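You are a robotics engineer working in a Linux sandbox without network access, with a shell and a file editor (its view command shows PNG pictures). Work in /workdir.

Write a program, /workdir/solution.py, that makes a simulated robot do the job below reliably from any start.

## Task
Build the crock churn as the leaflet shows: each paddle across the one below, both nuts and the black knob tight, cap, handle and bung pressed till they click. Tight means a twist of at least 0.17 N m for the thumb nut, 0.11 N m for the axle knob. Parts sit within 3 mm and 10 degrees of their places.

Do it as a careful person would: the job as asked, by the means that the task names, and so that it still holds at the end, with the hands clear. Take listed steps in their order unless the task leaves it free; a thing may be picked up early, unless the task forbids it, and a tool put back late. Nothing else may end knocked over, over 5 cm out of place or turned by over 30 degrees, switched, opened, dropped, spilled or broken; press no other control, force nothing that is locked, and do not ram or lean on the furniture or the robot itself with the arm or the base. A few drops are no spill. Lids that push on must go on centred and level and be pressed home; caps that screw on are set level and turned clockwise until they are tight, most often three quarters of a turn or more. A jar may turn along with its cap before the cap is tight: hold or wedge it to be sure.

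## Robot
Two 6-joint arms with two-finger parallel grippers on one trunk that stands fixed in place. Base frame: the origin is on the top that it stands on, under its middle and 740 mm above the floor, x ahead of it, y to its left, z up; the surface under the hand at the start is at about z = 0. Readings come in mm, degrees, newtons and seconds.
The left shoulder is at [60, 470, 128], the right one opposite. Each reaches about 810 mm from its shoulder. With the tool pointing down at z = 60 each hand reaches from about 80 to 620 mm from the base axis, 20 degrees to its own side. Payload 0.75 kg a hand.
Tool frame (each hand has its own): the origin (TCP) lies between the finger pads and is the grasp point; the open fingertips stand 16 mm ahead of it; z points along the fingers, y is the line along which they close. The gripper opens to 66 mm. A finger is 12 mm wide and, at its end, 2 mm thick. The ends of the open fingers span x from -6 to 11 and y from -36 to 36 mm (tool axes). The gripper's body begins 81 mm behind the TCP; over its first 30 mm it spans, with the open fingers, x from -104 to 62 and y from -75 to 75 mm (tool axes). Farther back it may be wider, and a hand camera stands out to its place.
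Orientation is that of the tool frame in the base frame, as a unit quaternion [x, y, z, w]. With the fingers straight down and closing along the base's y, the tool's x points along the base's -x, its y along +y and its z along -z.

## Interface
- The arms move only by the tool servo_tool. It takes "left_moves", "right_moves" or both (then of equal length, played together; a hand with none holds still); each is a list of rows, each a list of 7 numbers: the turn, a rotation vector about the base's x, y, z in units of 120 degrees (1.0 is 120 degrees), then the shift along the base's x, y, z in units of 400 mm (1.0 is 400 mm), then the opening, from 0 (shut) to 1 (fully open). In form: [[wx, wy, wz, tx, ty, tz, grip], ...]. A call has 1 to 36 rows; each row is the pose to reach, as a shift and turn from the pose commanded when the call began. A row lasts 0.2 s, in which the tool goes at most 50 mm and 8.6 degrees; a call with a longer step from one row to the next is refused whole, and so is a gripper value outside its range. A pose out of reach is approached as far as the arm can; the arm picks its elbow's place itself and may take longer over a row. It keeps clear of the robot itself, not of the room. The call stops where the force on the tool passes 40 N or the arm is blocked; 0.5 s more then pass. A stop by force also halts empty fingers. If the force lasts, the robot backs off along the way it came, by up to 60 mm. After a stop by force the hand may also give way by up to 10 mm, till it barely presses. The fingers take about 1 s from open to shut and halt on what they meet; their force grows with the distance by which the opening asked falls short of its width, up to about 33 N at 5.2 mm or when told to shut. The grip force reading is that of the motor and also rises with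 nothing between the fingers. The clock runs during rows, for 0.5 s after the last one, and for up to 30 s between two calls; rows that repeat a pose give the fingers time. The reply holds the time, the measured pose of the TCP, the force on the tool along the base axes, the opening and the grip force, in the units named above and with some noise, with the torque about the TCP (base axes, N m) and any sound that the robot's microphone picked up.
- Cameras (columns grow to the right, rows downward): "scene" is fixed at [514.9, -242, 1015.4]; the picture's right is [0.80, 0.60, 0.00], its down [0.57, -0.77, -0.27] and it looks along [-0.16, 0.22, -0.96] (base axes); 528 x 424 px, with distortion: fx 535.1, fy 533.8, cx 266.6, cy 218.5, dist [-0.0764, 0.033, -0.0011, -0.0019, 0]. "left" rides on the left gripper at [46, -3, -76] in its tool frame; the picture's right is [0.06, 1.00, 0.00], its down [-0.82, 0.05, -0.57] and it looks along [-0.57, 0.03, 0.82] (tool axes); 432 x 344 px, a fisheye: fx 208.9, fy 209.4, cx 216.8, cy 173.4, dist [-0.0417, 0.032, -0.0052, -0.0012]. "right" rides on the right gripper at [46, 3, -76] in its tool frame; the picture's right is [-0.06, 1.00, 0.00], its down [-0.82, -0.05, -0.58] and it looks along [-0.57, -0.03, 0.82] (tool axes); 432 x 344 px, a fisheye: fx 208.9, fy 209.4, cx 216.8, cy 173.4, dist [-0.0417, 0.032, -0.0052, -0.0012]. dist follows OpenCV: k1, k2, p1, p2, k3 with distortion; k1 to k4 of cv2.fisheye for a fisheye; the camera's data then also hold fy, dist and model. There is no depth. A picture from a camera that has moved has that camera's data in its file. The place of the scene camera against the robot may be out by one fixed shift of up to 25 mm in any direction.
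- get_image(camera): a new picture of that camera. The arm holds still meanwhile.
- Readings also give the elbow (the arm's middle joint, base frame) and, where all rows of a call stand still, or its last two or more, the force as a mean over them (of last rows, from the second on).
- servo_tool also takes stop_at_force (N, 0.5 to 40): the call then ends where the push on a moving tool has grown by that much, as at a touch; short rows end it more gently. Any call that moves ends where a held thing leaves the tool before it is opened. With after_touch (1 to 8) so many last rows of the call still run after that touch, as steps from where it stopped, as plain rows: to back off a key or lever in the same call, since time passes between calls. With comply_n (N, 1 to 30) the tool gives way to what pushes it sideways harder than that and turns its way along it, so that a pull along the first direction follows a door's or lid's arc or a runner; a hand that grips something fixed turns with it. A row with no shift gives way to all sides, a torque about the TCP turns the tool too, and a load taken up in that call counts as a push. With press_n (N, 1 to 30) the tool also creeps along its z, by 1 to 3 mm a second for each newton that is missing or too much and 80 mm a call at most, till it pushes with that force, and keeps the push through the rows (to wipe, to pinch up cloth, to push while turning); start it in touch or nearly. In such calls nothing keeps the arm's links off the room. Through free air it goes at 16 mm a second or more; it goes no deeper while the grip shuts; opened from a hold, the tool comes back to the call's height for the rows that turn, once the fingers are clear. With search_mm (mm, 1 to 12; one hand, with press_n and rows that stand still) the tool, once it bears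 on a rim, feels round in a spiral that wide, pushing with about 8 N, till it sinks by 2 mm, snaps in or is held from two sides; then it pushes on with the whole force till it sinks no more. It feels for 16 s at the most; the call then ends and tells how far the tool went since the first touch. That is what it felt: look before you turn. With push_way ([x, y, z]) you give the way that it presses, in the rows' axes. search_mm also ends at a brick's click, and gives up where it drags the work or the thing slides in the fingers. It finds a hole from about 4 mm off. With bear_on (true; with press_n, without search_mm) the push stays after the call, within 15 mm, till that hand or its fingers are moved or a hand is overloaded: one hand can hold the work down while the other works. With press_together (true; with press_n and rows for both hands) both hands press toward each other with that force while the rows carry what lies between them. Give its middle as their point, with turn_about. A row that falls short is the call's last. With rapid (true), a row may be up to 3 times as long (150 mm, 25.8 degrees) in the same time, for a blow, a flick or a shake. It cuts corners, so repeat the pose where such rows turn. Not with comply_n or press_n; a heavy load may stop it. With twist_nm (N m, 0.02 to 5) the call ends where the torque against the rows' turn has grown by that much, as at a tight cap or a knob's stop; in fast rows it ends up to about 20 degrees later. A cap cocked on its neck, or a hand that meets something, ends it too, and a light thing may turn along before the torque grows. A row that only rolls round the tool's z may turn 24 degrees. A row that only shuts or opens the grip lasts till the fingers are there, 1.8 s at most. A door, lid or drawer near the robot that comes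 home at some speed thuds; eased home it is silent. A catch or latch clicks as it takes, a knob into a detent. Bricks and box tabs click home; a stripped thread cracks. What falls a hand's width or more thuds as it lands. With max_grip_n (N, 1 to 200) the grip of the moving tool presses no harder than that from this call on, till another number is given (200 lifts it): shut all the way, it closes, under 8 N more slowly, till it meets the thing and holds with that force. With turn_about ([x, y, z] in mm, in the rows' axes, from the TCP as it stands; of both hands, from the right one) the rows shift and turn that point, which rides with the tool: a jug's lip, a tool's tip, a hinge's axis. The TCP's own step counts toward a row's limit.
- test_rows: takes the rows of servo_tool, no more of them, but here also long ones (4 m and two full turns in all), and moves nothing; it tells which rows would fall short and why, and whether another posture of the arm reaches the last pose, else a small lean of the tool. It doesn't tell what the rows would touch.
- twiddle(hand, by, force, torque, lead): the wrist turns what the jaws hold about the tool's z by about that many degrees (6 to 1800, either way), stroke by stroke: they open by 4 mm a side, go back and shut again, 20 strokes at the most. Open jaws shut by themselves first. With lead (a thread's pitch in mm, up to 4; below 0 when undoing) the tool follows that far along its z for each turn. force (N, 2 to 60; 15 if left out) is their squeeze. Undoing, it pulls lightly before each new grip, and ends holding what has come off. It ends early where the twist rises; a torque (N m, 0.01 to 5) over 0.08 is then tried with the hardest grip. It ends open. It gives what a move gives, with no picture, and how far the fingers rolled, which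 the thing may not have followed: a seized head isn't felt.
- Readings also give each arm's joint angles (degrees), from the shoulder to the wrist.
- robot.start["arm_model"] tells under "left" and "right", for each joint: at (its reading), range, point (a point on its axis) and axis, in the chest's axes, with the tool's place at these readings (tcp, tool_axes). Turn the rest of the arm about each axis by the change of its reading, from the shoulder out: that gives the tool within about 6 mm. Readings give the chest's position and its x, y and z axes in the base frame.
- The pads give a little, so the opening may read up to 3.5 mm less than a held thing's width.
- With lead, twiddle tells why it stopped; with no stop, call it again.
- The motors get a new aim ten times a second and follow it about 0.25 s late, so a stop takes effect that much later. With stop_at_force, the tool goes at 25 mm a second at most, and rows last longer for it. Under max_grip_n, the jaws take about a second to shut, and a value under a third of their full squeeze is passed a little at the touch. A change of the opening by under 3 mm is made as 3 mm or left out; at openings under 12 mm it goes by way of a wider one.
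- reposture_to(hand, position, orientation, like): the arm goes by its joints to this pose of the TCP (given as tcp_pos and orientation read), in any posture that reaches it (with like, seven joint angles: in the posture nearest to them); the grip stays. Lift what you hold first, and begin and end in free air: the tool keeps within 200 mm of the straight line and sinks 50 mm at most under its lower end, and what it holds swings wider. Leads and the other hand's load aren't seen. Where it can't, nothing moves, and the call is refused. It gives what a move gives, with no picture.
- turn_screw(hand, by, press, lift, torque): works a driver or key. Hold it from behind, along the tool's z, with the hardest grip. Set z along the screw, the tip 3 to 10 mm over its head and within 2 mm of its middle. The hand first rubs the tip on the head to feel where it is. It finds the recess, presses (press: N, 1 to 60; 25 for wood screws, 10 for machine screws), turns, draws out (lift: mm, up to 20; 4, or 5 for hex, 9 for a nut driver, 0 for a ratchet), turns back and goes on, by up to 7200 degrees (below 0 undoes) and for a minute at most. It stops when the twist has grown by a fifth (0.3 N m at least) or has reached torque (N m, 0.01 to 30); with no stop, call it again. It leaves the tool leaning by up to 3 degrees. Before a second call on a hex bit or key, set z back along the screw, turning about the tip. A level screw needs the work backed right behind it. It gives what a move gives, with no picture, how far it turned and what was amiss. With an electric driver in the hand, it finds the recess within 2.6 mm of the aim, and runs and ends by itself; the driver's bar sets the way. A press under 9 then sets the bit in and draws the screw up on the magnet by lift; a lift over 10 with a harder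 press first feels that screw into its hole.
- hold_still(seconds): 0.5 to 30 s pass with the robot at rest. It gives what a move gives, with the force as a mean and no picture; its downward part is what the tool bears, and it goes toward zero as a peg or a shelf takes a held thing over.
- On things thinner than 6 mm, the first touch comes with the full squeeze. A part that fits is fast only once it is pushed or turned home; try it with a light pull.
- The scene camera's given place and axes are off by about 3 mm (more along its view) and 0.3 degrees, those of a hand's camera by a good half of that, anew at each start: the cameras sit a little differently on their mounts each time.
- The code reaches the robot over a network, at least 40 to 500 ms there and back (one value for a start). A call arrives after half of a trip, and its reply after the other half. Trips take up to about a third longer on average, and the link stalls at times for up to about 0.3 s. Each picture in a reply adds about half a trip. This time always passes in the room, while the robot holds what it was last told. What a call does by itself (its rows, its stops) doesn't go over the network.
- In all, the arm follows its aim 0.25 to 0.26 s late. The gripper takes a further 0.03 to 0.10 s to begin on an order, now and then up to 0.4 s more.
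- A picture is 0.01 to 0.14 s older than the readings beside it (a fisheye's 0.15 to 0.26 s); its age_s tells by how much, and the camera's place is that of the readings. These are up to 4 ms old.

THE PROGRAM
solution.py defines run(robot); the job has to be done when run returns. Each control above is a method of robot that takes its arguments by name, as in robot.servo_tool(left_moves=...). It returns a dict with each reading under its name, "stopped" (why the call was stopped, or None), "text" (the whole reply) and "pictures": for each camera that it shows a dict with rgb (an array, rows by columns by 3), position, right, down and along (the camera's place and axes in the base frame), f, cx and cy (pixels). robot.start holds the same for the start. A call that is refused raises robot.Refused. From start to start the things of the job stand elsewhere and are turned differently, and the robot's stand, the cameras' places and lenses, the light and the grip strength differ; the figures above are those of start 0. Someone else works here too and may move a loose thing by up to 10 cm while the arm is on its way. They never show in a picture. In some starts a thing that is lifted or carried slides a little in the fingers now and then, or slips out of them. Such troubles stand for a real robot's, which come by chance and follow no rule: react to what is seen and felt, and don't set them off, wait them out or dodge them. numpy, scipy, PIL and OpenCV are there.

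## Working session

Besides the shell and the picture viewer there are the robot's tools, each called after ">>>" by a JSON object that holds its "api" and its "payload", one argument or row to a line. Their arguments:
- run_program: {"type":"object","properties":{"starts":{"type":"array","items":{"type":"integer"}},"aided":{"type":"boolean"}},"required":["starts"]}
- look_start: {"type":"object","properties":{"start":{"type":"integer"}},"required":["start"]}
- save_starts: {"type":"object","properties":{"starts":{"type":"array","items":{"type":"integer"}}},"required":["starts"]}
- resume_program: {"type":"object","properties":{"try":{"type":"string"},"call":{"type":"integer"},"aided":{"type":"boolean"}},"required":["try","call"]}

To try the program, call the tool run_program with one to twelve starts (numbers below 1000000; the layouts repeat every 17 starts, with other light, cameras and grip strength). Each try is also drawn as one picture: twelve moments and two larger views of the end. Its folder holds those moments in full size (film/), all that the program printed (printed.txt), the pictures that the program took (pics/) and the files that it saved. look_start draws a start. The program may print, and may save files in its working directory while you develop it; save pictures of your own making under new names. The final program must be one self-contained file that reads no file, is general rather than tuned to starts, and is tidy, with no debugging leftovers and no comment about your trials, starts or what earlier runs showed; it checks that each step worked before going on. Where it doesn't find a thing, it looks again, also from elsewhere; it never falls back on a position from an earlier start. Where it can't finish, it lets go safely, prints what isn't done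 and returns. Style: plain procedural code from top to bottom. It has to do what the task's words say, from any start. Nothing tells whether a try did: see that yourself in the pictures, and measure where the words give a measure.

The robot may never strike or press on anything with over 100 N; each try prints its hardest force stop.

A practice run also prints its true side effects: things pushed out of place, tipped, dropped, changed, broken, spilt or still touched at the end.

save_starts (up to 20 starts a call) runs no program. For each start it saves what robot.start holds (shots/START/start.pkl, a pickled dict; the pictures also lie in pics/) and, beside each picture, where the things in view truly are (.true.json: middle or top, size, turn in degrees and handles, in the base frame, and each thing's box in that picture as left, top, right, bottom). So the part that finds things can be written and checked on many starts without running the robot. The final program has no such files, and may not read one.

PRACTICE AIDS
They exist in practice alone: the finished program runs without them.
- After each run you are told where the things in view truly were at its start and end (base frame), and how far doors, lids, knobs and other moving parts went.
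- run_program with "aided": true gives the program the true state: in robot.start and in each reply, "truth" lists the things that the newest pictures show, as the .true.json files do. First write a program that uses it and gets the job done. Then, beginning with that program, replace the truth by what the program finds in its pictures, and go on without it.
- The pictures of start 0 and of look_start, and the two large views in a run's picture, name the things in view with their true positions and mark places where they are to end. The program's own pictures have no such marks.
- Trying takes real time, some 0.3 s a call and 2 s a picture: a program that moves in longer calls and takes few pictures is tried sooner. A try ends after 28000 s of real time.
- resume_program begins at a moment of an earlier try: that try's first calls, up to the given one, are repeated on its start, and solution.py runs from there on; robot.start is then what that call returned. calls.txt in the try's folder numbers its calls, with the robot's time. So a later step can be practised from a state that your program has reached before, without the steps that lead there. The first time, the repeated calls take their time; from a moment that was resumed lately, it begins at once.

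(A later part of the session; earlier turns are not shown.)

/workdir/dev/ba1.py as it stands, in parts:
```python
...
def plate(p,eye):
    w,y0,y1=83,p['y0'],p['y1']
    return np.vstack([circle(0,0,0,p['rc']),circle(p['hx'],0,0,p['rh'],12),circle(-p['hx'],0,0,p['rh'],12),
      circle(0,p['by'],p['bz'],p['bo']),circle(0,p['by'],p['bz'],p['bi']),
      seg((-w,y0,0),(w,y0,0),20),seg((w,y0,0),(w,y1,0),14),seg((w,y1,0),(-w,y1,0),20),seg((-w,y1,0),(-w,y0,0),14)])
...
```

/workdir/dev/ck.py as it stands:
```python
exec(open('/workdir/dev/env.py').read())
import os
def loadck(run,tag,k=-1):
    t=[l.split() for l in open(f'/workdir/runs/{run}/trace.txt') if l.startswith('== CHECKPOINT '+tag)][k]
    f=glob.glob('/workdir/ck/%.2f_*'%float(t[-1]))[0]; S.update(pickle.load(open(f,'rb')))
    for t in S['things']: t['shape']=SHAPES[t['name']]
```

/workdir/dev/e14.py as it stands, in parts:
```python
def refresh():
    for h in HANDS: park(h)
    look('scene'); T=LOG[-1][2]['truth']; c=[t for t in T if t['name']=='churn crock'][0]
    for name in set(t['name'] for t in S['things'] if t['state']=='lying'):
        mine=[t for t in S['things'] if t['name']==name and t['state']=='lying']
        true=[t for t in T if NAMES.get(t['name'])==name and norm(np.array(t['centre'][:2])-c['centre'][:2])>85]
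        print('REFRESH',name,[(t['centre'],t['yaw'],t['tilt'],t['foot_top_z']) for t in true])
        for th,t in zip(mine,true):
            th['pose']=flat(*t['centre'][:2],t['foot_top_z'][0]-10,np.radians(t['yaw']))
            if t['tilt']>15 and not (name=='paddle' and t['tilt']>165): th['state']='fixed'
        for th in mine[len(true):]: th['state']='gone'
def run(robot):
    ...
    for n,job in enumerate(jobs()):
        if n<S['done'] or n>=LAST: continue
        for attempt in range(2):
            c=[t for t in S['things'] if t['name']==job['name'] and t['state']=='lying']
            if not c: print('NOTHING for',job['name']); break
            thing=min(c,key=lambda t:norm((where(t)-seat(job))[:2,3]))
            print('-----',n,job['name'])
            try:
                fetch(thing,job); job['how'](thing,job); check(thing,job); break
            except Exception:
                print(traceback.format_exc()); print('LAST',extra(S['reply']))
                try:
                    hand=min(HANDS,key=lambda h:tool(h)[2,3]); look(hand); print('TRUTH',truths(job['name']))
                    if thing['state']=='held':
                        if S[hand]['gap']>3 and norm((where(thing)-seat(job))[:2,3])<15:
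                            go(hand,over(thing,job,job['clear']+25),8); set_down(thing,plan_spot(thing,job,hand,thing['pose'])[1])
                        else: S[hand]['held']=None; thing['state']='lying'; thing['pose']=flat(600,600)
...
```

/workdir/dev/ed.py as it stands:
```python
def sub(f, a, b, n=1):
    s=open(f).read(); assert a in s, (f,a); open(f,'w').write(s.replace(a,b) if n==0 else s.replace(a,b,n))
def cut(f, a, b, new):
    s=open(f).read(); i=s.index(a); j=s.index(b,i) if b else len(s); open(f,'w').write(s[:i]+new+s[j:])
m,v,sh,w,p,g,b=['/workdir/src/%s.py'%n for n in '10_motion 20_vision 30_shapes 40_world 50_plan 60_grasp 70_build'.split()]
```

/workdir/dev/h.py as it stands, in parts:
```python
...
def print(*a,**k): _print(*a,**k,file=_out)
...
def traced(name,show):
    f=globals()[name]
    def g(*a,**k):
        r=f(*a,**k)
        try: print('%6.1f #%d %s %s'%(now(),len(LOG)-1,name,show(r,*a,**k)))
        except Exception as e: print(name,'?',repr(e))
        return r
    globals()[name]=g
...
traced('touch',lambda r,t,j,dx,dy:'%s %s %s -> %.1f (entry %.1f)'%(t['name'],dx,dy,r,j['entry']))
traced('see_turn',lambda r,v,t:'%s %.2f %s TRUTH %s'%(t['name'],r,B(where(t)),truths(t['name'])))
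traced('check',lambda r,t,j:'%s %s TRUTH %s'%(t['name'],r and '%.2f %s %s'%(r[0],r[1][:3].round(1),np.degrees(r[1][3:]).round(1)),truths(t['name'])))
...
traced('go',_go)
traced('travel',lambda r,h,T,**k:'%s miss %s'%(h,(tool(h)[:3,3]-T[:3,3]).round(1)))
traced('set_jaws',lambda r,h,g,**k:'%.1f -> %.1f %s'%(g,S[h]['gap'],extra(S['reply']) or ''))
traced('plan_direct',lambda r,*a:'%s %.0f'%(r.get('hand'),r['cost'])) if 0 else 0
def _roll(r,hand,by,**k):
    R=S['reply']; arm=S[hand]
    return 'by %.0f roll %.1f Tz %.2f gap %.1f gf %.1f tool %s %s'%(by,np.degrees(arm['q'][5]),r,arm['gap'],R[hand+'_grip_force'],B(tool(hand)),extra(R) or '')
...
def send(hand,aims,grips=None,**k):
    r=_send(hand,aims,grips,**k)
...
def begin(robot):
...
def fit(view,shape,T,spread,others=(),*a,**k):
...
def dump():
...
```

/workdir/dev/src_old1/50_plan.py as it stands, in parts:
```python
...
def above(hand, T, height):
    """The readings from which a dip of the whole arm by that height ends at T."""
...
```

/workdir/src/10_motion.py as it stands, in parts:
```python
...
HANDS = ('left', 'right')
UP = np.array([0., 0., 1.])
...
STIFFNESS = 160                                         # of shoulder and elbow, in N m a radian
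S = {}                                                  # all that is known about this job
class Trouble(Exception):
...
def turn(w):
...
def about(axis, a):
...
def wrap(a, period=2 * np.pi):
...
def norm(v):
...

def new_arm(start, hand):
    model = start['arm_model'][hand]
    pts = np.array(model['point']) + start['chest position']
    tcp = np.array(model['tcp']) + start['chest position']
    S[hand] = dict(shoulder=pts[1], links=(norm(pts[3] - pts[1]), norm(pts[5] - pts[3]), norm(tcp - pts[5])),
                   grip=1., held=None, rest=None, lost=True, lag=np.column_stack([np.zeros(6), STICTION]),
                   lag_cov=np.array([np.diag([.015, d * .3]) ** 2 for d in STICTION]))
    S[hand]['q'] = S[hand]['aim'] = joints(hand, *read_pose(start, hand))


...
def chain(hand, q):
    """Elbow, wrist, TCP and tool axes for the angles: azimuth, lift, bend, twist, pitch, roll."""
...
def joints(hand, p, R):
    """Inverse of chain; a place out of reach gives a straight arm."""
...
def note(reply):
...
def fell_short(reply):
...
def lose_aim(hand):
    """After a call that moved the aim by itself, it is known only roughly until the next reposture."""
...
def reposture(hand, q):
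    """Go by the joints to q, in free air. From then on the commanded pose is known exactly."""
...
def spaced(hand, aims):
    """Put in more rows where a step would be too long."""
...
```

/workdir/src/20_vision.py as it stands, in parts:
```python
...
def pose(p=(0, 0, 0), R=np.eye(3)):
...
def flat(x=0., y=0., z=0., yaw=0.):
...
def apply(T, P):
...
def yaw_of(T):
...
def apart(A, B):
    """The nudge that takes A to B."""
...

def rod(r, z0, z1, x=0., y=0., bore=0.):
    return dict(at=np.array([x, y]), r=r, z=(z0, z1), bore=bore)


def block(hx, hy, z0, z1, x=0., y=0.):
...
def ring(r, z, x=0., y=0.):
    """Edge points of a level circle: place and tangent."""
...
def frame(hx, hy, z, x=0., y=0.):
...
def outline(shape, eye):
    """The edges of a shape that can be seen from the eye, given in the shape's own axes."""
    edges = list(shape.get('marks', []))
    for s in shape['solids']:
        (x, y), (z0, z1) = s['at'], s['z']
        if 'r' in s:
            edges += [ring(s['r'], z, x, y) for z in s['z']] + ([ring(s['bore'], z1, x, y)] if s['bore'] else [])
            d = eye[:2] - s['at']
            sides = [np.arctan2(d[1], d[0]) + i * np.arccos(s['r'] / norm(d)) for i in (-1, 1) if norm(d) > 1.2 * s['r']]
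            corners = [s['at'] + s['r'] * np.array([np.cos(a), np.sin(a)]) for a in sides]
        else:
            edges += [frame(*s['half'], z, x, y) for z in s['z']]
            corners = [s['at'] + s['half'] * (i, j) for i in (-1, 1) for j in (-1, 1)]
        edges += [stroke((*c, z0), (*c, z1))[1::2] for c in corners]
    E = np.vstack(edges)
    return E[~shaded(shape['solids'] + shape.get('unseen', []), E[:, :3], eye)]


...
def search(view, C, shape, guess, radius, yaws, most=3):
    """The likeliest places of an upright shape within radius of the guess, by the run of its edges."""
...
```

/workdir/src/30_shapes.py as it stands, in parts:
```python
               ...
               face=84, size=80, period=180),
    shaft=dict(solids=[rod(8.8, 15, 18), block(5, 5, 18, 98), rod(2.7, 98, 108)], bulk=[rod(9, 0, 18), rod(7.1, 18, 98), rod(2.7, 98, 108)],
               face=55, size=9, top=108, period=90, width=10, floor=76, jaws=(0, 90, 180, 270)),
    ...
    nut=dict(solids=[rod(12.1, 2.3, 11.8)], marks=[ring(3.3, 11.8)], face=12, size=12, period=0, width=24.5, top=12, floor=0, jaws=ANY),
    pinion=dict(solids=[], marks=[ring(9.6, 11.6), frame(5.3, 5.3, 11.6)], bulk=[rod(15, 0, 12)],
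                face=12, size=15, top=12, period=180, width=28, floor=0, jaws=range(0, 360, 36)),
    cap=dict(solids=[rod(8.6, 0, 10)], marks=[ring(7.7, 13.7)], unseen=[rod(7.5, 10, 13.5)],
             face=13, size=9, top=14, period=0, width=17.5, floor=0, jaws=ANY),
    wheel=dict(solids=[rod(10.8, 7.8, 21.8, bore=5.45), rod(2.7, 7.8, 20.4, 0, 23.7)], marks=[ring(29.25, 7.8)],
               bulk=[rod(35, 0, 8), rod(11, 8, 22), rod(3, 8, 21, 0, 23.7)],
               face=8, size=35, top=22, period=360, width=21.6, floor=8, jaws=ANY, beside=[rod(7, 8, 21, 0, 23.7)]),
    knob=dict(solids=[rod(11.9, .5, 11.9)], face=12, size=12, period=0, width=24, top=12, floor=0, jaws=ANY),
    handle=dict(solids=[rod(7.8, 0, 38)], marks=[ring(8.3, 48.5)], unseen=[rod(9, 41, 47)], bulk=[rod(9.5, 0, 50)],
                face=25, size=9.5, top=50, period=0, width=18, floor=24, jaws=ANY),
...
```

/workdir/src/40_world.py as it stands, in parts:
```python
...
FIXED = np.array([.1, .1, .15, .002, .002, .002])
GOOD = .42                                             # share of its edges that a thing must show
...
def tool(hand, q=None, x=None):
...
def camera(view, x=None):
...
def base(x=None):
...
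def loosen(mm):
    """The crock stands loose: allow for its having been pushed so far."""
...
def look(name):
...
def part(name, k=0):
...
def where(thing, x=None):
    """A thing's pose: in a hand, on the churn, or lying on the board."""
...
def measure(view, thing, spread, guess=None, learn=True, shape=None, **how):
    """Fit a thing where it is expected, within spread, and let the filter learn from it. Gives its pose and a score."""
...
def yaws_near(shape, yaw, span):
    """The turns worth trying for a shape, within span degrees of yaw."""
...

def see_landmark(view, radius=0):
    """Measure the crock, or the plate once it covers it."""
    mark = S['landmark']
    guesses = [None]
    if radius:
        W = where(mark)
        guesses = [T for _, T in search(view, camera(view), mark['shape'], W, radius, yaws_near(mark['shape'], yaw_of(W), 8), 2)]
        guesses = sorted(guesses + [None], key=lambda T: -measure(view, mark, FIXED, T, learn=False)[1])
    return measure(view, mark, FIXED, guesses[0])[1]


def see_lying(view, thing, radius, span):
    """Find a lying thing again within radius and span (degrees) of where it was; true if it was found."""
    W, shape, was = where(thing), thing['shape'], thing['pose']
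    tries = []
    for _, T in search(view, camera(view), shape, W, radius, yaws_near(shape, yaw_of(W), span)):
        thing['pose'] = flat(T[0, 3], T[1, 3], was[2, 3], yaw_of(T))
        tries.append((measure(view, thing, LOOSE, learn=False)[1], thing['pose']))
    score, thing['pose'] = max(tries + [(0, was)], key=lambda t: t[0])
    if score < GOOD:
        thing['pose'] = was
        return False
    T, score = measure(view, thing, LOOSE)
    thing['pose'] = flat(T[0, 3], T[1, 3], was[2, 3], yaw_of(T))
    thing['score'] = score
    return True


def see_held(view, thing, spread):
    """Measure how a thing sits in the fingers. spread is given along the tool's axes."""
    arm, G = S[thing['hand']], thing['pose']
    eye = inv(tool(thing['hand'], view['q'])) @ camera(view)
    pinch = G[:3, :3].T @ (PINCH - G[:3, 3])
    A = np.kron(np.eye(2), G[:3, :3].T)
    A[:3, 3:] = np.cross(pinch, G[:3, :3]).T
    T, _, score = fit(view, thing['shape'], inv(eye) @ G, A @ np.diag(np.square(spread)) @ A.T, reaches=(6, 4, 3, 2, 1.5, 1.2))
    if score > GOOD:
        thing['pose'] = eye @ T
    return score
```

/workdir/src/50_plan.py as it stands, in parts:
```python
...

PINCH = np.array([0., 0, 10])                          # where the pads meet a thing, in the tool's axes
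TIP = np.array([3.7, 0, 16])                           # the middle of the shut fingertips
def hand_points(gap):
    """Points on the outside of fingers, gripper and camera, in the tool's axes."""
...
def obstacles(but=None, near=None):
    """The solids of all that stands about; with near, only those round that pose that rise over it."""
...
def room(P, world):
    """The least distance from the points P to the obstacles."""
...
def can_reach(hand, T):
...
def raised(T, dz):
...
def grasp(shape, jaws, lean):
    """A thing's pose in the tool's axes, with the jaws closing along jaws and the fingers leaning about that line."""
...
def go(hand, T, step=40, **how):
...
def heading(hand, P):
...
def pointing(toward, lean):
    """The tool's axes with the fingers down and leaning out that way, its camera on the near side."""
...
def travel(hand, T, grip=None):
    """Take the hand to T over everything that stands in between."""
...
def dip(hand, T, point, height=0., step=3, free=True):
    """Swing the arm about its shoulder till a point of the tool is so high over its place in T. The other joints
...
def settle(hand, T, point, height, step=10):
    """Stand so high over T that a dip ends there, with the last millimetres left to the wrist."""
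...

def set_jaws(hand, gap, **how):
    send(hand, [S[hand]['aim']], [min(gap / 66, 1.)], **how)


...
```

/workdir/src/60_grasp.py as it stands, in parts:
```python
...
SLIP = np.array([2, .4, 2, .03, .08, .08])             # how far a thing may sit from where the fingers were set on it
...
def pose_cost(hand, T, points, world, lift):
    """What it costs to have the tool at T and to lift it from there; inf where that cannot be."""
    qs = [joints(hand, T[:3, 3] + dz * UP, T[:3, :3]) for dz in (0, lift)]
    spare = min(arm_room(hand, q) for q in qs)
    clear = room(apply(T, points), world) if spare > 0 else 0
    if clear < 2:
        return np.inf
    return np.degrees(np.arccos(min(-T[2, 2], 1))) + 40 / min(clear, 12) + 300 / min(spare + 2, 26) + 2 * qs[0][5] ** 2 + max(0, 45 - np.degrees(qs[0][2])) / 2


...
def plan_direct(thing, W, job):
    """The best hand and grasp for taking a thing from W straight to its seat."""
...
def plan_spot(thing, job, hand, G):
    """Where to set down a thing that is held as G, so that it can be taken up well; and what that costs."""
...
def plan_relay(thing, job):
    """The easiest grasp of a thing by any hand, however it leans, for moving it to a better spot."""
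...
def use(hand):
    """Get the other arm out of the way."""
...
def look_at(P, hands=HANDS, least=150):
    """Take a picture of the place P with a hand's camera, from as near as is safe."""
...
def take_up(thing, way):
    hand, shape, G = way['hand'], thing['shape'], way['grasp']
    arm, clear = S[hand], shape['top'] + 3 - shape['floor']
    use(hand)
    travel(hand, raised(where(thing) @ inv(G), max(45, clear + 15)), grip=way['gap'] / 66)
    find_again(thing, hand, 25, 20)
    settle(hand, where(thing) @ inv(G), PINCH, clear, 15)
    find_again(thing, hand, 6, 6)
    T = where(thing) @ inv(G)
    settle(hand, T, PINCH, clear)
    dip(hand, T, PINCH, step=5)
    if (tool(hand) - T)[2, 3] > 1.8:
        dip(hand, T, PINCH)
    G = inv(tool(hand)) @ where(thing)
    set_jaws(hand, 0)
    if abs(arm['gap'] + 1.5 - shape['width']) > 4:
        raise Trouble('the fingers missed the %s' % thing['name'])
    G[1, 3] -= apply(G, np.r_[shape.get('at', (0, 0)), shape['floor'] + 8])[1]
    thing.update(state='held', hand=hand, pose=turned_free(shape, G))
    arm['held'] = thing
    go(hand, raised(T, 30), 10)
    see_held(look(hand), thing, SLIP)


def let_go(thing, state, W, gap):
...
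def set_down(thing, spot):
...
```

View /workdir/pics/a.png

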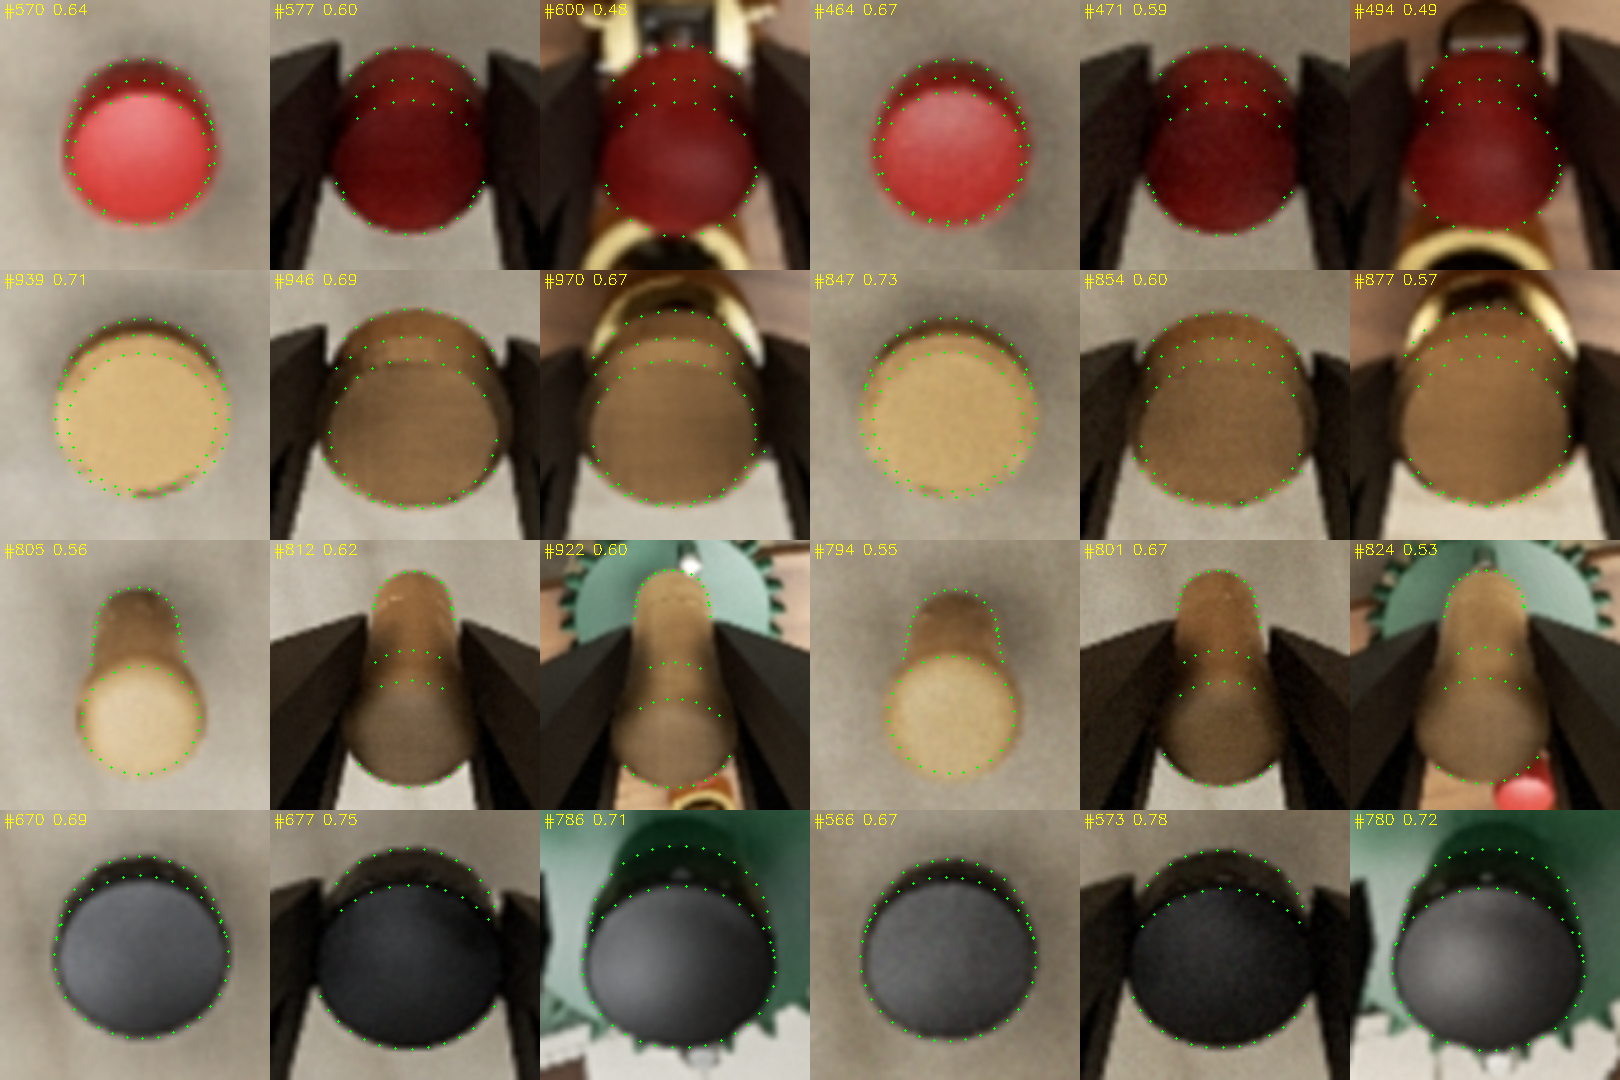

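```bash
cd /workdir; cat > dev/tq.py <<'EOF'
import re,sys,glob,numpy as np
for d in sorted(glob.glob('/workdir/runs/%s_start*'%sys.argv[1])):
    seq=[]; fr=[]; job=''
    for l in open(d+'/trace.txt'):
        if l.startswith('-----'): job=l.split()[1]; fr=[]
        m=re.search(r'roll by (\S+) roll (\S+) Tz (\S+) gap (\S+)',l)
        if m and float(m[1])<0: fr.append(-float(m[3]))
        if m and 0<float(m[1])<20 and job!='10': seq.append((float(m[1]),float(m[3])))
        elif ' set_jaws ' in l and seq:
            f=np.median(fr); 
            if max(s[1] for s in seq)-f>.12: print(d[-2:],'j'+job,'fr %.2f n %d:'%(f,len(seq)),' '.join(('%d' if s[0]<5 else '*%d')%round(100*(s[1]-f)) for s in seq[-13:]))
            seq=[]
EOF
python dev/tq.py 022
```

```text
17 j7 fr 0.12 n 11: *7 *2 *5 *1 *1 *6 *13 22 19 25 24
18 j7 fr 0.09 n 11: *-1 *4 *7 *5 *8 9 13 15 21 27 28
19 j6 fr 0.13 n 10: *2 *0 *3 *2 *2 *8 15 18 25 28
19 j7 fr 0.09 n 14: *3 *2 *-1 *11 8 17 17 20 15 -6 *3 *2 *-11
19 j7 fr 0.09 n 2: *22 24
20 j6 fr 0.11 n 19: *3 *-1 *3 *10 15 11 12 10 1 *13 18 24 28
20 j7 fr 0.10 n 14: *-1 *0 *5 *19 22 21 18 22 17 2 *4 *9 -10
20 j7 fr 0.11 n 10: *16 22 28 18 24 22 16 22 -1 *-6
20 j7 fr 0.11 n 3: *-2 *23 35
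20 j11 fr 0.10 n 1: *28
22 j7 fr 0.12 n 6: *0 *2 *3 *20 24 23
22 j11 fr 0.11 n 2: *19 23
23 j6 fr 0.10 n 11: *2 *2 *5 *-2 *-2 *12 9 21 17 22 25
24 j6 fr 0.10 n 6: *3 *5 *11 22 25 31
24 j7 fr 0.10 n 11: *6 *3 *7 *5 *9 9 15 15 21 25 28
25 j6 fr 0.10 n 9: *6 *1 *-2 *4 *1 *15 15 24 24
25 j7 fr 0.11 n 14: *5 *1 *6 *7 *18 25 19 19 17 -9 *1 *11 -3
25 j7 fr 0.11 n 4: *11 17 2 *-10
```

```bash
cd /workdir; for s in 19 20 22 24 25; do awk '/^-----/{j=$3; if(j=="nut") printf "\n"} j=="nut" && /see_built nut/{printf "%s ",$8} j=="nut" && /roll by 76/{c++} j=="nut" && /roll by (3|11) /{t++} j=="nut" && /set_jaws 36/{if(c)printf "s%d ",c; if(t)printf "T%d ",t; c=t=0}' runs/022_start$s/trace.txt; done; echo; grep -h "straddle" runs/022_start*/trace.txt | awk '{z=$7; if(z<130) a=a" "sprintf("%.0f",z-115.5)} END{print a}'
```

```text
101.4 s4 100.8 s4 100.3 s4 99.4 s4 98.7 s4 97.6 s4 96.8 T30 96.1 T10 97.1 
101.1 s4 100.6 s4 99.3 s4 98.7 s4 97.8 s4 97.0 s4 95.7 T28 95.4 T14 95.7 T2 96.0 

101.8 s4 101.2 s4 100.5 s4 99.5 s4 98.8 s4 98.1 s4 97.0 s4 95.9 T19 97.0 
101.1 s4 100.1 s4 99.2 s4 98.4 s4 97.3 s4 96.8 s4 96.2 T28 95.4 T14 96.2 T10 96.2 T3 96.1 

101.5 s4 100.9 s4 100.0 s4 98.8 s4 98.2 s4 98.2 
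101.5 s4 100.8 s4 99.2 s4 98.7 s4 97.2 s4 97.4 s4 97.0 s4 95.9 T6 95.9 
101.8 s4 100.7 s4 99.9 s4 99.0 s4 98.3 s4 97.4 s4 96.3 T30 95.7 T6 97.6 
100.9 s4 100.7 s4 99.5 s4 98.7 s4 97.7 s4 97.1 s4 96.3 T28 95.7 T11 96.0 
101.5 s4 100.9 s4 100.2 s4 99.5 s4 98.5 s4 97.8 s4 96.8 T30 96.1 T9 97.4 
101.3 s4 101.3 s4 100.1 s4 99.2 s4 98.7 s4 97.7 s4 96.8 s4 95.5 T14 96.0 T4 96.0 
 -2 -2 -2 -2 -2 -2 -3 -3 -116 -116 1 1 2 -0 -0 0 -1 -2 -116 -116 -1 -1 0 -0 -1 0 -0 -1 2 2 2 1 -0 2 -0 1 3 -116 -116 -3 -3 -3 -2 -2 -2 1 0 3 1 -0 0 2 1 -3 -1 2 0 2 -1 2 1 2 -116 -116 4 1 3 4 4 -1 1 -0 -1 -1 -1 -1 -1 -1 -1 -2 2 -116 -116 -116 -116 -3 0 -0 -1 -2 -2 -2 -2 2 -2 -2 -1 2 2 1 5 -116 -116 -0 -1 0 -0 -0 -0 -0 -0 2 1 1 0 -2 3 2 2 5 -116 -116
```

```bash
cd /workdir; cp -r src dev/src_old2; cat > /tmp/ed1.py <<'EOF'
exec(open('/workdir/dev/ed.py').read())
# shapes
sub(v,"""def rod(r, z0, z1, x=0., y=0., bore=0.):
    return dict(at=np.array([x, y]), r=r, z=(z0, z1), bore=bore)""","""def rod(r, z0, z1, x=0., y=0., bore=0., rims=2):
    return dict(at=np.array([x, y]), r=r, z=(z0, z1), bore=bore, rims=rims)""")
sub(v,"for z in s['z']] + ([ring(s['bore']","for z in s['z'][:s['rims']]] + ([ring(s['bore']")
sub(sh,"solids=[rod(8.8, 15, 18), block(5, 5, 18, 98), rod(2.7, 98, 108)], bulk=[rod(9, 0, 18), rod(7.1, 18, 98), rod(2.7, 98, 108)],",
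 "solids=[rod(8.8, 15, 18), block(5, 5, 18, 96.5), rod(2.7, 98.5, 108)],\n               bulk=[rod(9, 0, 18), rod(7.1, 18, 98), rod(2.7, 98, 108)],")
sub(sh,"marks=[ring(9.6, 11.6), frame(5.3, 5.3, 11.6)], bulk=[rod(15, 0, 12)],\n                face=12,","marks=[ring(9.6, 11.6), frame(5.3, 5.3, 11.6)], unseen=[rod(14, 0, 11.5)], bulk=[rod(15, 0, 12)],\n                spins=(0, -15, 15), face=12,")
sub(sh,"rod(8.6, 0, 10)]","rod(8.6, 0, 10, rims=1)]")
sub(sh,"rod(7.8, 0, 38)]","rod(7.8, 0, 38, rims=1)]")
sub(sh,"               bulk=[rod(35, 0, 8), rod(11, 8, 22), rod(3, 8, 21, 0, 23.7)],","               unseen=[rod(34, 0, 7.7)], bulk=[rod(35, 0, 8), rod(11, 8, 22), rod(3, 8, 21, 0, 23.7)], spins=(0, -10, 10, -20, 20),")
sub(p,"PINCH = np.array([0., 0, 10])    ","PINCH = np.array([2.5, 0, 10])   ")
sub(g,"max(0, 45 - np.degrees(qs[0][2])) / 2","max(0, 45 - np.degrees(qs[0][2])) ** 2 / 25")
cut(w,"def see_landmark","def see_lying",'''def see_landmark(view, radius=0):
    """Measure the crock, or the plate once it covers it; where it is not as expected, search ever wider."""
    mark, before, best = S['landmark'], S['cov'].copy(), (0, None, S['cov'])
    for radius, span, slack in ((radius, 8, 0), (14, 10, 8), (70, 45, 40)):
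        W = where(mark)
        loosen(slack)
        found = search(view, camera(view), mark['shape'], W, radius, yaws_near(mark['shape'], yaw_of(W), span), 2) if radius else []
        for guess in [None] + [T for _, T in found]:
            score = measure(view, mark, FIXED, guess, learn=False)[1]
            if score > (max(best[0] + .08, .52) if slack else best[0]):
                best = score, guess, S['cov'].copy()
        if best[0] > .6:
            break
    S['cov'] = best[2] if best[0] else before
    return measure(view, mark, FIXED, best[1])[1]


def spun(shape):
    """The turns that a thing may have made unnoticed."""
    return [flat(yaw=a) for a in np.radians(shape.get('spins', [0]))]


''')
s=open(w).read(); s=s[:s.index('def see_held')]+'''def see_held(view, thing, spread):
    """Measure how a thing sits in the fingers, even if it has slid there. spread is given along the tool's axes."""
    eye = inv(tool(thing['hand'], view['q'])) @ camera(view)

    def tried(G):
        A = np.kron(np.eye(2), G[:3, :3].T)
        A[:3, 3:] = np.cross(G[:3, :3].T @ (PINCH - G[:3, 3]), G[:3, :3]).T
        T, _, score = fit(view, thing['shape'], inv(eye) @ G, A @ np.diag(np.square(spread)) @ A.T, reaches=(6, 4, 3, 2, 1.5, 1.2))
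        return score, eye @ T
    score, G = max((tried(thing['pose'] @ U) for U in spun(thing['shape'])), key=first)
    if score < GOOD + .04:
        slides = [pose(PINCH + (x, 0, z), about(1, a)) @ pose(-PINCH) for x, z, a in product((-4, 0, 4), (-4, 0, 5), np.linspace(-.54, .54, 7))]
        score, G = max((score + .08, G), *(tried(U @ thing['pose']) for U in slides), key=first)
    if score < GOOD:
        raise Trouble('the %s cannot be made out in the fingers' % thing['name'])
    thing['pose'] = G
    return score


def see_built(view, thing, spread):
    """Measure how a part stands in the churn."""
    tries = [measure(view, dict(thing, pose=thing['pose'] @ U), spread, learn=False)[::-1] for U in spun(thing['shape'])]
    score, T = max(tries, key=first)
    if score > GOOD:
        thing['pose'] = inv(base()) @ T
    return score
'''
open(w,'w').write(s)
sub(m,"def new_arm(","def first(pair):\n    return pair[0]\n\n\ndef new_arm(")
sub(p,"def set_jaws(",'''def lower(hand, T):
    """Dip till the pads are at T, and again where the arm has stuck short of it."""
    for _ in range(3):
        dip(hand, T, PINCH, step=5)
        if (tool(hand) - T)[2, 3] < 1.8:
            return


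def set_jaws(''')
sub(g,"""    dip(hand, T, PINCH, step=5)
    if (tool(hand) - T)[2, 3] > 1.8:
        dip(hand, T, PINCH)
""","    lower(hand, T)\n")
sub(g,"    go(hand, raised(T, 30), 10)\n    see_held(look(hand), thing, SLIP)","    go(hand, raised(T, 30), 10)\n    see_held(look(hand), thing, SLIP)")
EOF
python /tmp/ed1.py; grep -n "key=lambda [a-z]*: [a-z]*\[0\]" src/*.py | wc -l; sed -i -E 's/key=lambda ([a-z]+): \1\[0\]\)/key=first)/g' src/*.py
cat > src/70_build.py <<'EOF'


# ---------------------------------------------------------------- putting the parts together

PLAY = dict(crock=np.array([.5, .5, .1, .001, .001, .008]), shaft=np.array([.3, .3, .1, .02, .02, .02]),
            wheel=np.array([.5, .5, .3, .01, .01, .1]))        # how far these may shift within the churn


def new_job(name, on, rel, entry, level, clear, finish=None, lean=6, falls=(0,), twist=0.):
    """A part's seat is at rel on another. Counted from there, it meets its seat's mouth at the height entry,
    is surely in below level, and is free of everything at clear."""
    return dict(locals(), costs={}, thing=None, done=False)


def seat(job):
    return where(part(job['on'])) @ job['rel']


def over(thing, job, height):
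    """The tool's pose with the held thing so high over its seat."""
    return seat(job) @ flat(z=height, yaw=job['turn']) @ inv(thing['pose'])


def height_of(thing, job):
    return (inv(seat(job)) @ where(thing))[2, 3]


def plan_way(thing, job):
    """Straight to its seat if that is easy enough, else by way of a better spot."""
    direct = plan_direct(thing, where(thing), job)
    relay = plan_relay(thing, job) if direct['cost'] > 60 else direct
    way = relay if relay['cost'] < direct['cost'] else direct
    if np.isinf(way['cost']):
        raise Trouble('no hand can bring the %s to its place' % thing['name'])
    return way


def fetch(thing, job):
    """Get the thing into a hand that can put it in."""
    for _ in range(3):
        way = plan_way(thing, job)
        take_up(thing, way)
        if 'spot' not in way:
            return job.update(turn=way['turn'], fall=way['fall'])
        cost, spot = plan_spot(thing, job, way['hand'], thing['pose'])
        set_down(thing, spot if np.isfinite(cost) else way['spot'])
    raise Trouble('no hand can bring the %s to its place' % thing['name'])


def see_churn(view, radius=0):
    if see_landmark(view, radius) < GOOD:
        raise Trouble('the churn is not where it was')


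def sight(thing, job, radius=0):
    """Look at the held thing and at its seat, both in one picture."""
    hand, on = thing['hand'], part(job['on'])
    view = look(hand)
    see_held(view, thing, SLIP / 2)
    (see_landmark if thing['name'] == 'plate' else see_churn)(view, radius)
    if on is not S['landmark']:
        see_built(view, on, PLAY[job['on']])
    T = over(thing, job, job['fall'])
    if not can_reach(hand, T) or room(apply(T, hand_points(S[hand]['gap'])), obstacles(thing, seat(job))) < -1:
        raise Trouble('the %s sits askew in the fingers' % thing['name'])


def hover(thing, job):
    """Hold the thing just over its seat's mouth."""
    settle(thing['hand'], over(thing, job, job['entry']), thing['pose'][:3, 3], job['clear'] - job['entry'] + 8)


def touch(thing, job, dx, dy):
    """Lower the thing at its seat's mouth, so far aside along the tool's axes. Gives the height at which it stops."""
    hand = thing['hand']
    dip(hand, pose(tool(hand)[:3, :3] @ (dx, dy, 0)) @ over(thing, job, job['entry']), thing['pose'][:3, 3], -7, free=False)
    return height_of(thing, job)


def engage(thing, job):
    """Bring the thing and get it past the mouth of its seat; where it stands on the rim, look and try beside."""
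    hand = thing['hand']
    loosen(1.5)
    travel(hand, over(thing, job, max(job['clear'] + 28, 122 - seat(job)[2, 3])))
    sight(thing, job, 20)
    hover(thing, job)
    for dx, dy in ((0, 0), (0, 0), (1.1, 0), (-1.1, 0), (0, 1.1), (0, -1.1), (0, 0), (2, 0), (-2, 0)):
        sight(thing, job)
        hover(thing, job)
        if touch(thing, job, dx, dy) < job['level']:
            return
        dip(hand, over(thing, job, job['entry']), thing['pose'][:3, 3], job['clear'] - job['entry'] + 10, 5)
        loosen(1)
    raise Trouble('the %s does not go on' % thing['name'])


def release(thing, job, height=0.):
    hand = thing['hand']
    let_go(thing, 'built', seat(job) @ flat(z=height, yaw=job['turn']), thing['shape']['width'] + 8)
    go(hand, raised(tool(hand), job['clear'] - job['fall'] + 20), 12, learn=False)


def slide_home(thing, job):
    hand = thing['hand']
    go(hand, raised(tool(hand), (job['fall'] or -3) - height_of(thing, job)), 5, learn=False)
    release(thing, job)


def roll(hand, by, step=22):
    """Roll the tool about the pads' middle by so many degrees, clockwise from behind. Gives the torque it ends with."""
    arm, n = S[hand], int(abs(by) / step) + 1
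    p, R = chain(hand, arm['aim'])[2:]
    axis, pivot = R[:, 2], R[:, 0] * PINCH[0]
    rows = [[*(axis * by / 120 * (i + 1) / n).tolist(), 0, 0, 0, arm['grip']] for i in range(n)]
    reply = note(S['robot'].servo_tool(**{hand + '_moves': rows}, turn_about=pivot.tolist()))
    Q = turn(axis * np.radians(by))
    arm['aim'] = joints(hand, p + pivot - Q @ pivot, Q @ R)
    if fell_short(reply):
        lose_aim(hand)
    return -np.array(reply[hand + '_wrist_torque']) @ axis


def mesh_home(thing, job):
    """Where the wheel's teeth stand on the pinion's, rock it till it sinks."""
    hand = thing['hand']
    go(hand, raised(tool(hand), -3 - height_of(thing, job)), 4, learn=False)
    for by in (6, -12, 18, -24, 30, -36, 42):
        if height_of(thing, job) < 5:
            break
        roll(hand, by, 4)
    go(hand, over(thing, job, -3), 3, learn=False)
    release(thing, job)


def astray(thing):
    """How far the pads' middle is off a part's axis."""
    return norm((apply(tool(thing['hand']), PINCH) - where(thing)[:3, 3])[:2])


def wind_back(thing):
    """Roll the open fingers back as far as they go. Gives what the wrist's own friction reads on the way."""
    hand = thing['hand']
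    if S[hand]['lost'] or astray(thing) > 3.5:
        go(hand, raised(tool(hand), 30), 9, learn=False)
    if S[hand]['lost']:
        reposture(hand, S[hand]['q'])
    by = -155 - np.degrees(S[hand]['aim'][5])
    n = int(abs(by) / 109) + 1
    return [-roll(hand, by / n) for _ in range(n) if by < -10]


def straddle(thing, job):
    """Set the open fingers evenly round a part that sits on its thread."""
    hand = thing['hand']
    loosen(1.5)
    view = look(hand)
    see_churn(view)
    thing['pose'] = inv(base()) @ seat(job) @ flat(z=height_of(thing, job))
    if see_built(view, thing, np.array([1.5, 1.5, 1.5, .02, .02, .01])) < GOOD:
        raise Trouble('the %s is not on its thread' % thing['name'])
    T = pose(np.r_[where(thing)[:2, 3], seat(job)[2, 3] + 9], about(2, yaw_of(tool(hand))) @ about(0, np.pi)) @ pose(-PINCH)
    off = apart(tool(hand), T)
    if astray(thing) > 3.5 or off[2] > 8 or norm(off[3:]) > np.radians(2.2):
        go(hand, raised(tool(hand), max(18 - off[2], 1)), 9, learn=False)
        settle(hand, T, PINCH, 10)
    elif astray(thing) > 1.1 or abs(off[2]) > 2.5:
        dip(hand, T, PINCH, 7)
    else:
        return
    lower(hand, T)


def spin(thing, friction):
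    """One quick stroke with a light grip; false if it met resistance."""
    hand = thing['hand']
    set_jaws(hand, 0, max_grip_n=11)
    for _ in range(4):
        if roll(hand, 76) - friction > .13 or S[hand]['lost'] or astray(thing) > 4:
            return False
    return True


def tighten(thing, twist, friction):
    """One stroke in small steps with the hardest grip; true once the twist is reached."""
    hand, felt, hard = thing['hand'], [0, 0], 0
    set_jaws(hand, 0)
    while S[hand]['aim'][5] < 2.6 and not S[hand]['lost'] and hard < 10 and astray(thing) < 5:
        felt.append(roll(hand, 3 if felt[-1] > .075 else 11) - friction)
        hard += felt[-1] > .1
        if min(felt[-2:]) > twist or felt[-1] > twist + .07:
            return True
    return False


def screw_home(thing, job):
    hand, gap = thing['hand'], thing['shape']['width'] + 13
    if thing['state'] == 'held':
        let_go(thing, 'built', seat(job) @ flat(z=height_of(thing, job)), gap)
    else:
        use(hand)
        travel(hand, raised(where(thing), 40) @ inv(grasp(thing['shape'], heading(hand, where(thing)[:3, 3]) + np.pi / 2, 0)), gap / 66)
    friction, free, start = [], True, yaw_of(base())
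    for _ in range(16):
        friction += wind_back(thing)
        straddle(thing, job)
        if abs(wrap(yaw_of(base()) - start)) > np.radians(14):
            raise Trouble('the crock turns along with the %s' % thing['name'])
        if free and height_of(thing, job) > 1.7:
            free, tight = spin(thing, np.median(friction or [.12])), False
        else:
            free, tight = True, tighten(thing, job['twist'], np.median(friction or [.12]))
        set_jaws(hand, gap, max_grip_n=200)
        if tight:
            return go(hand, raised(tool(hand), 30), 10, learn=False)
    raise Trouble('the %s does not get tight' % thing['name'])


def bear_down(hand, force):
    """Lead shoulder and elbow so that the tool bears straight down with about that force; the wrist keeps its aim."""
    arm = S[hand]
    lever = np.array([chain(hand, arm['q'] + e)[2][2] - chain(hand, arm['q'])[2][2] for e in np.eye(6)[1:3] * 1e-5]) / 1e-2
    aim = arm['aim'].copy()
    aim[1:3] = arm['q'][1:3] + arm['lag'][1:3, 0] - force * lever / STIFFNESS
    return send(hand, spaced(hand, list(np.linspace(arm['aim'], aim, 5)[1:])) + [aim] * 2)


def press(hand, most, way):
    """Bear down ever harder, till it clicks, the force reads most, or the tool has sunk by more than the way."""
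    floor = tool(hand)[2, 3] - way
    for force in range(4, most + 3, 3):
        reply = bear_down(hand, force)
        if S['clicked'] or reply['stopped'] or reply[hand + '_wrist_force'][2] > most or tool(hand)[2, 3] < floor:
            break
    bear_down(hand, 0)


def poke(thing, job):
    """Press on a part's top with the shut fingertips of the hand that gets there best."""
    points, world, P = hand_points(0), obstacles(thing), apply(where(thing), thing['shape']['top'] * UP)
    ways = [(hand, pointing(heading(hand, P) + swing, 0)) for hand in HANDS for swing in np.radians(range(-90, 91, 30))]
    hand, R = min(ways, key=lambda way: pose_cost(way[0], pose(P, way[1]) @ pose(-TIP), points, world, 30) + 15 * (way[0] != thing['hand']))
    use(hand)
    travel(hand, pose(P + 25 * UP, R) @ pose(-TIP), grip=.6)
    loosen(1.5)
    view = look(hand)
    see_churn(view, 8)
    if see_built(view, thing, np.array([1, 1, 1, .03, .03, .01])) < GOOD or height_of(thing, job) > job['level'] + 2:
        raise Trouble('the %s does not stand in its seat' % thing['name'])
    set_jaws(hand, 0)
    T = pose(apply(where(thing), thing['shape']['top'] * UP), R) @ pose(-TIP)
    settle(hand, T, TIP, 10)
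    dip(hand, T, TIP, -4, free=False)
    if norm((tool(hand) - T)[:3, 3]) < 6:
        press(hand, 33, 10)
    go(hand, raised(tool(hand), 25), 10, learn=False)


def press_home(thing, job):
    """Press a part in, first in the fingers and then, harder, with their tips, till it clicks."""
    S['clicked'] = S['clicked'] and thing['state'] == 'held'
    if thing['state'] == 'held':
        dip(thing['hand'], over(thing, job, 0), thing['pose'][:3, 3], -2, free=False)
        press(thing['hand'], 9, 8)
        release(thing, job, max(height_of(thing, job), 0))
    for _ in range(2):
        if not S['clicked']:
            poke(thing, job)
    if not S['clicked']:
        raise Trouble('the %s does not click' % thing['name'])
    thing['pose'] = inv(base()) @ seat(job)


def inspect(thing, hand):
    """Look at a part of the churn from close above."""
    view = look_at(apply(where(thing), thing['shape']['top'] * UP), [hand])
    loosen(1.5)
    see_churn(view, 8)
    return view


def cover(plate):
    """From now on the plate stands for the churn; find the studs and the shaft against it."""
    shaft = part('shaft')
    shaft['pose'] = flat(z=8, yaw=wrap(yaw_of(S['top paddle']['pose']), np.pi / 2))
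    S['landmark'] = plate
    view = inspect(shaft, plate['hand'])
    see_built(view, part('crock'), 2 * PLAY['crock'])
    see_built(view, shaft, PLAY['shaft'])


def check(thing, job):
    """Make sure that a part sits in its place."""
    if thing['name'] == 'plate':
        return cover(thing)
    score = see_built(inspect(thing, thing['hand']), thing, np.array([1, 1, 2.5, .01, .01, .1]))
    if thing['name'] == 'paddle':
        S['top paddle'] = thing
    return score, apart(seat(job) @ flat(yaw=job['turn']), where(thing))


def jobs():
    return ([new_job('shaft', 'crock', flat(z=8), 14, 11, 14, slide_home, 18)]
            + [new_job('paddle', 'shaft', flat(z=19.5 + 13 * i, yaw=i * np.pi / 2), 78.5 - 13 * i, 75 - 13 * i, 88.5 - 13 * i,
                       slide_home, falls=range(0, 41, 5)) for i in range(4)]
            + [new_job('plate', 'crock', flat(z=84.5), 20, 17, 32, slide_home, 18)]
            + [new_job('nut', 'crock', flat(x, 0, 95), 9, 7.5, 9, screw_home, 0, twist=.22) for x in (-70, 70)]
            + [new_job('pinion', 'shaft', flat(z=87), 10, 6.8, 21, slide_home),
               new_job('cap', 'shaft', flat(z=100), 8, 5.5, 8, press_home),
               new_job('wheel', 'plate', flat(0, 45.5, 10), 21, 18, 31, mesh_home),
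               new_job('knob', 'plate', flat(0, 45.5, 33.3), 8, 6.6, 8, screw_home, 0, twist=.16),
               new_job('handle', 'wheel', flat(0, 23.7, 8), 12.5, 9.5, 26, press_home),
               new_job('bung', 'plate', flat(0, -37.1, 13.5), 8, 8.2, 8, press_home)])
EOF
python - <<'EOF'
exec(open('/workdir/dev/ed.py').read())
h='/workdir/dev/h.py'; e='/workdir/dev/e14.py'
s=open(h).read()
s=s.replace("traced('see_turn',","#traced('see_turn',").replace("def _roll(r,hand,by,**k)","def _roll(r,hand,by,*a,**k)").replace("lambda r,h,T,**k:'%s miss","lambda r,h,T,*a,**k:'%s miss")
open(h,'w').write(s)
sub(e,"        print('REFRESH',name,[(t['centre'],t['yaw'],t['tilt'],t['foot_top_z']) for t in true])\n","")
sub(e,"fetch(thing,job); job['how'](thing,job); check(thing,job); break","fetch(thing,job); S['clicked']=False; engage(thing,job); job['finish'](thing,job); check(thing,job); break")
EOF
./mk e14; python -c "
exec(open('/workdir/dev/ck.py').read())
loadck('022_start22','nut'); part('shaft')['pose']=flat(z=8,yaw=.1); job=jobs()[8]; th=part('pinion'); print(plan_way(th,job)['cost'])"; grep CHECKPOINT runs/022_start{19,25,17}/trace.txt | grep "plate\|paddle" | cut -c1-80
```

```text
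4
63.2059572735603
runs/022_start19/trace.txt:== CHECKPOINT paddle call 60 t 105.3
runs/022_start19/trace.txt:== CHECKPOINT paddle call 108 t 195.7
runs/022_start19/trace.txt:== CHECKPOINT paddle call 145 t 264.1
runs/022_start19/trace.txt:== CHECKPOINT paddle call 184 t 334.6
runs/022_start19/trace.txt:== CHECKPOINT plate call 205 t 370.7
runs/022_start25/trace.txt:== CHECKPOINT paddle call 60 t 97.7
runs/022_start25/trace.txt:== CHECKPOINT paddle call 98 t 162.9
runs/022_start25/trace.txt:== CHECKPOINT paddle call 137 t 231.6
runs/022_start25/trace.txt:== CHECKPOINT paddle call 175 t 296.2
runs/022_start25/trace.txt:== CHECKPOINT plate call 196 t 329.0
runs/022_start17/trace.txt:== CHECKPOINT paddle call 70 t 141.3
runs/022_start17/trace.txt:== CHECKPOINT paddle call 91 t 183.6
runs/022_start17/trace.txt:== CHECKPOINT paddle call 175 t 362.8
runs/022_start17/trace.txt:== CHECKPOINT paddle call 198 t 408.9
runs/022_start17/trace.txt:== CHECKPOINT plate call 222 t 455.6
```

```bash
cd /workdir; cat > dev/e16.py <<'EOF'
def run(robot):
    begin(robot)
    for by in (76,76,-101,-101,11,3):
        roll('left',by); print(apply(tool('left'),PINCH), S['left']['q']-S['left']['aim'])
    dump()
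EOF
./mk e16
```

```text
(no output)
```

>>> {"api": "run_program", "payload": {
  "starts": [19],
  "aided": true
}}

```text
start 19: the program ran to its end; ended at 20 s after 13 calls; force stops 0; side effects: none; picture: runs/023_start19/film.png
truly, at the start (base frame, mm): churn crock middle [319.0, -62.0, 62.0], turned 134.0 degrees; dasher shaft middle [182.0, 7.0, 64.0], turned 134.0 degrees; churn paddle middle [593.0, -221.0, 17.0], turned 134.0 degrees; churn paddle middle [506.0, -132.0, 17.0], turned 134.0 degrees; churn paddle middle [637.0, -178.0, 17.0], turned 134.0 degrees; churn paddle middle [550.0, -88.0, 17.0], turned 134.0 degrees; gear plate middle [465.0, -255.0, 42.0], turned 134.0 degrees; brass pinion middle [268.0, 91.0, 16.0], turned 134.0 degrees; crank wheel middle [110.0, 111.0, 21.0], turned 134.0 degrees; thumb nut middle [319.0, 140.0, 16.0], turned 134.0 degrees; thumb nut middle [275.0, 184.0, 16.0], turned 134.0 degrees; shaft cap middle [225.0, 135.0, 17.0], turned 134.0 degrees; axle knob middle [232.0, 229.0, 16.0], turned 134.0 degrees; crank handle middle [190.0, 272.0, 35.0], turned 134.0 degrees; cork bung middle [160.0, 202.0, 21.0], turned 134.0 degrees; crock churn leaflet middle [172.0, -234.0, 133.0], turned 135.0 degrees
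truly, at the end (base frame, mm): churn crock middle [319.0, -62.0, 62.0], turned 134.0 degrees; dasher shaft middle [182.0, 7.0, 64.0], turned 134.0 degrees; churn paddle middle [593.0, -221.0, 17.0], turned 134.0 degrees; churn paddle middle [506.0, -132.0, 17.0], turned 134.0 degrees; churn paddle middle [637.0, -178.0, 17.0], turned 134.0 degrees; churn paddle middle [550.0, -88.0, 17.0], turned 134.0 degrees; gear plate middle [465.0, -255.0, 42.0], turned 134.0 degrees; brass pinion middle [268.0, 91.0, 16.0], turned 134.0 degrees; crank wheel middle [110.0, 111.0, 21.0], turned 134.0 degrees; thumb nut middle [319.0, 140.0, 16.0], turned 134.0 degrees; thumb nut middle [275.0, 184.0, 16.0], turned 134.0 degrees; shaft cap middle [225.0, 135.0, 17.0], turned 134.0 degrees; axle knob middle [232.0, 229.0, 16.0], turned 134.0 degrees; crank handle middle [190.0, 272.0, 35.0], turned 134.0 degrees; cork bung middle [160.0, 202.0, 21.0], turned 134.0 degrees; crock churn leaflet middle [172.0, -234.0, 133.0], turned 135.0 degrees
```

```bash
cd /workdir; cat runs/023_start19/trace.txt; tail -5 runs/023_start19/printed.txt
```

```text
  13.4 #8 roll by 76 roll 79.7 Tz 0.11 gap 65.9 gf 0.0 tool [364.9 -422.0 284.3 | tilt 0.8 1.0 yaw -29.3] 
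[368.24 495.99 284.31] [ 0.01 -0.02  0.   -0.    0.   -0.01]
  14.8 #9 roll by 76 roll 155.6 Tz 0.13 gap 65.9 gf 0.0 tool [365.4 -420.1 284.2 | tilt 0.7 0.9 yaw -105.3] 
[369.39 493.87 284.15] [ 0.   -0.02  0.   -0.    0.   -0.01]
  16.5 #10 roll by -101 roll 55.7 Tz -0.04 gap 65.9 gf 0.2 tool [365.2 -418.9 284.5 | tilt 0.6 1.0 yaw -5.6] 
[364.85 493.62 284.52] [ 0.   -0.    0.02 -0.    0.    0.01]
  18.2 #11 roll by -101 roll -44.3 Tz -0.03 gap 65.9 gf 0.1 tool [365.9 -421.8 284.8 | tilt 0.4 0.8 yaw 94.9] 
[366.5  492.27 284.84] [-0.   -0.01  0.01 -0.   -0.    0.02]
  19.1 #12 roll by 11 roll -34.7 Tz 0.09 gap 65.9 gf 0.0 tool [366.1 -422.3 284.7 | tilt 0.6 0.7 yaw 85.3] 
[366.3  493.1  284.74] [-0.   -0.01  0.01  0.   -0.   -0.01]
  19.9 #13 roll by 3 roll -31.7 Tz 0.13 gap 65.9 gf 0.0 tool [365.9 -422.1 284.8 | tilt 0.5 0.8 yaw 82.3] 
[366.33 492.89 284.84] [-0.   -0.01  0.01 -0.   -0.   -0.01]
```

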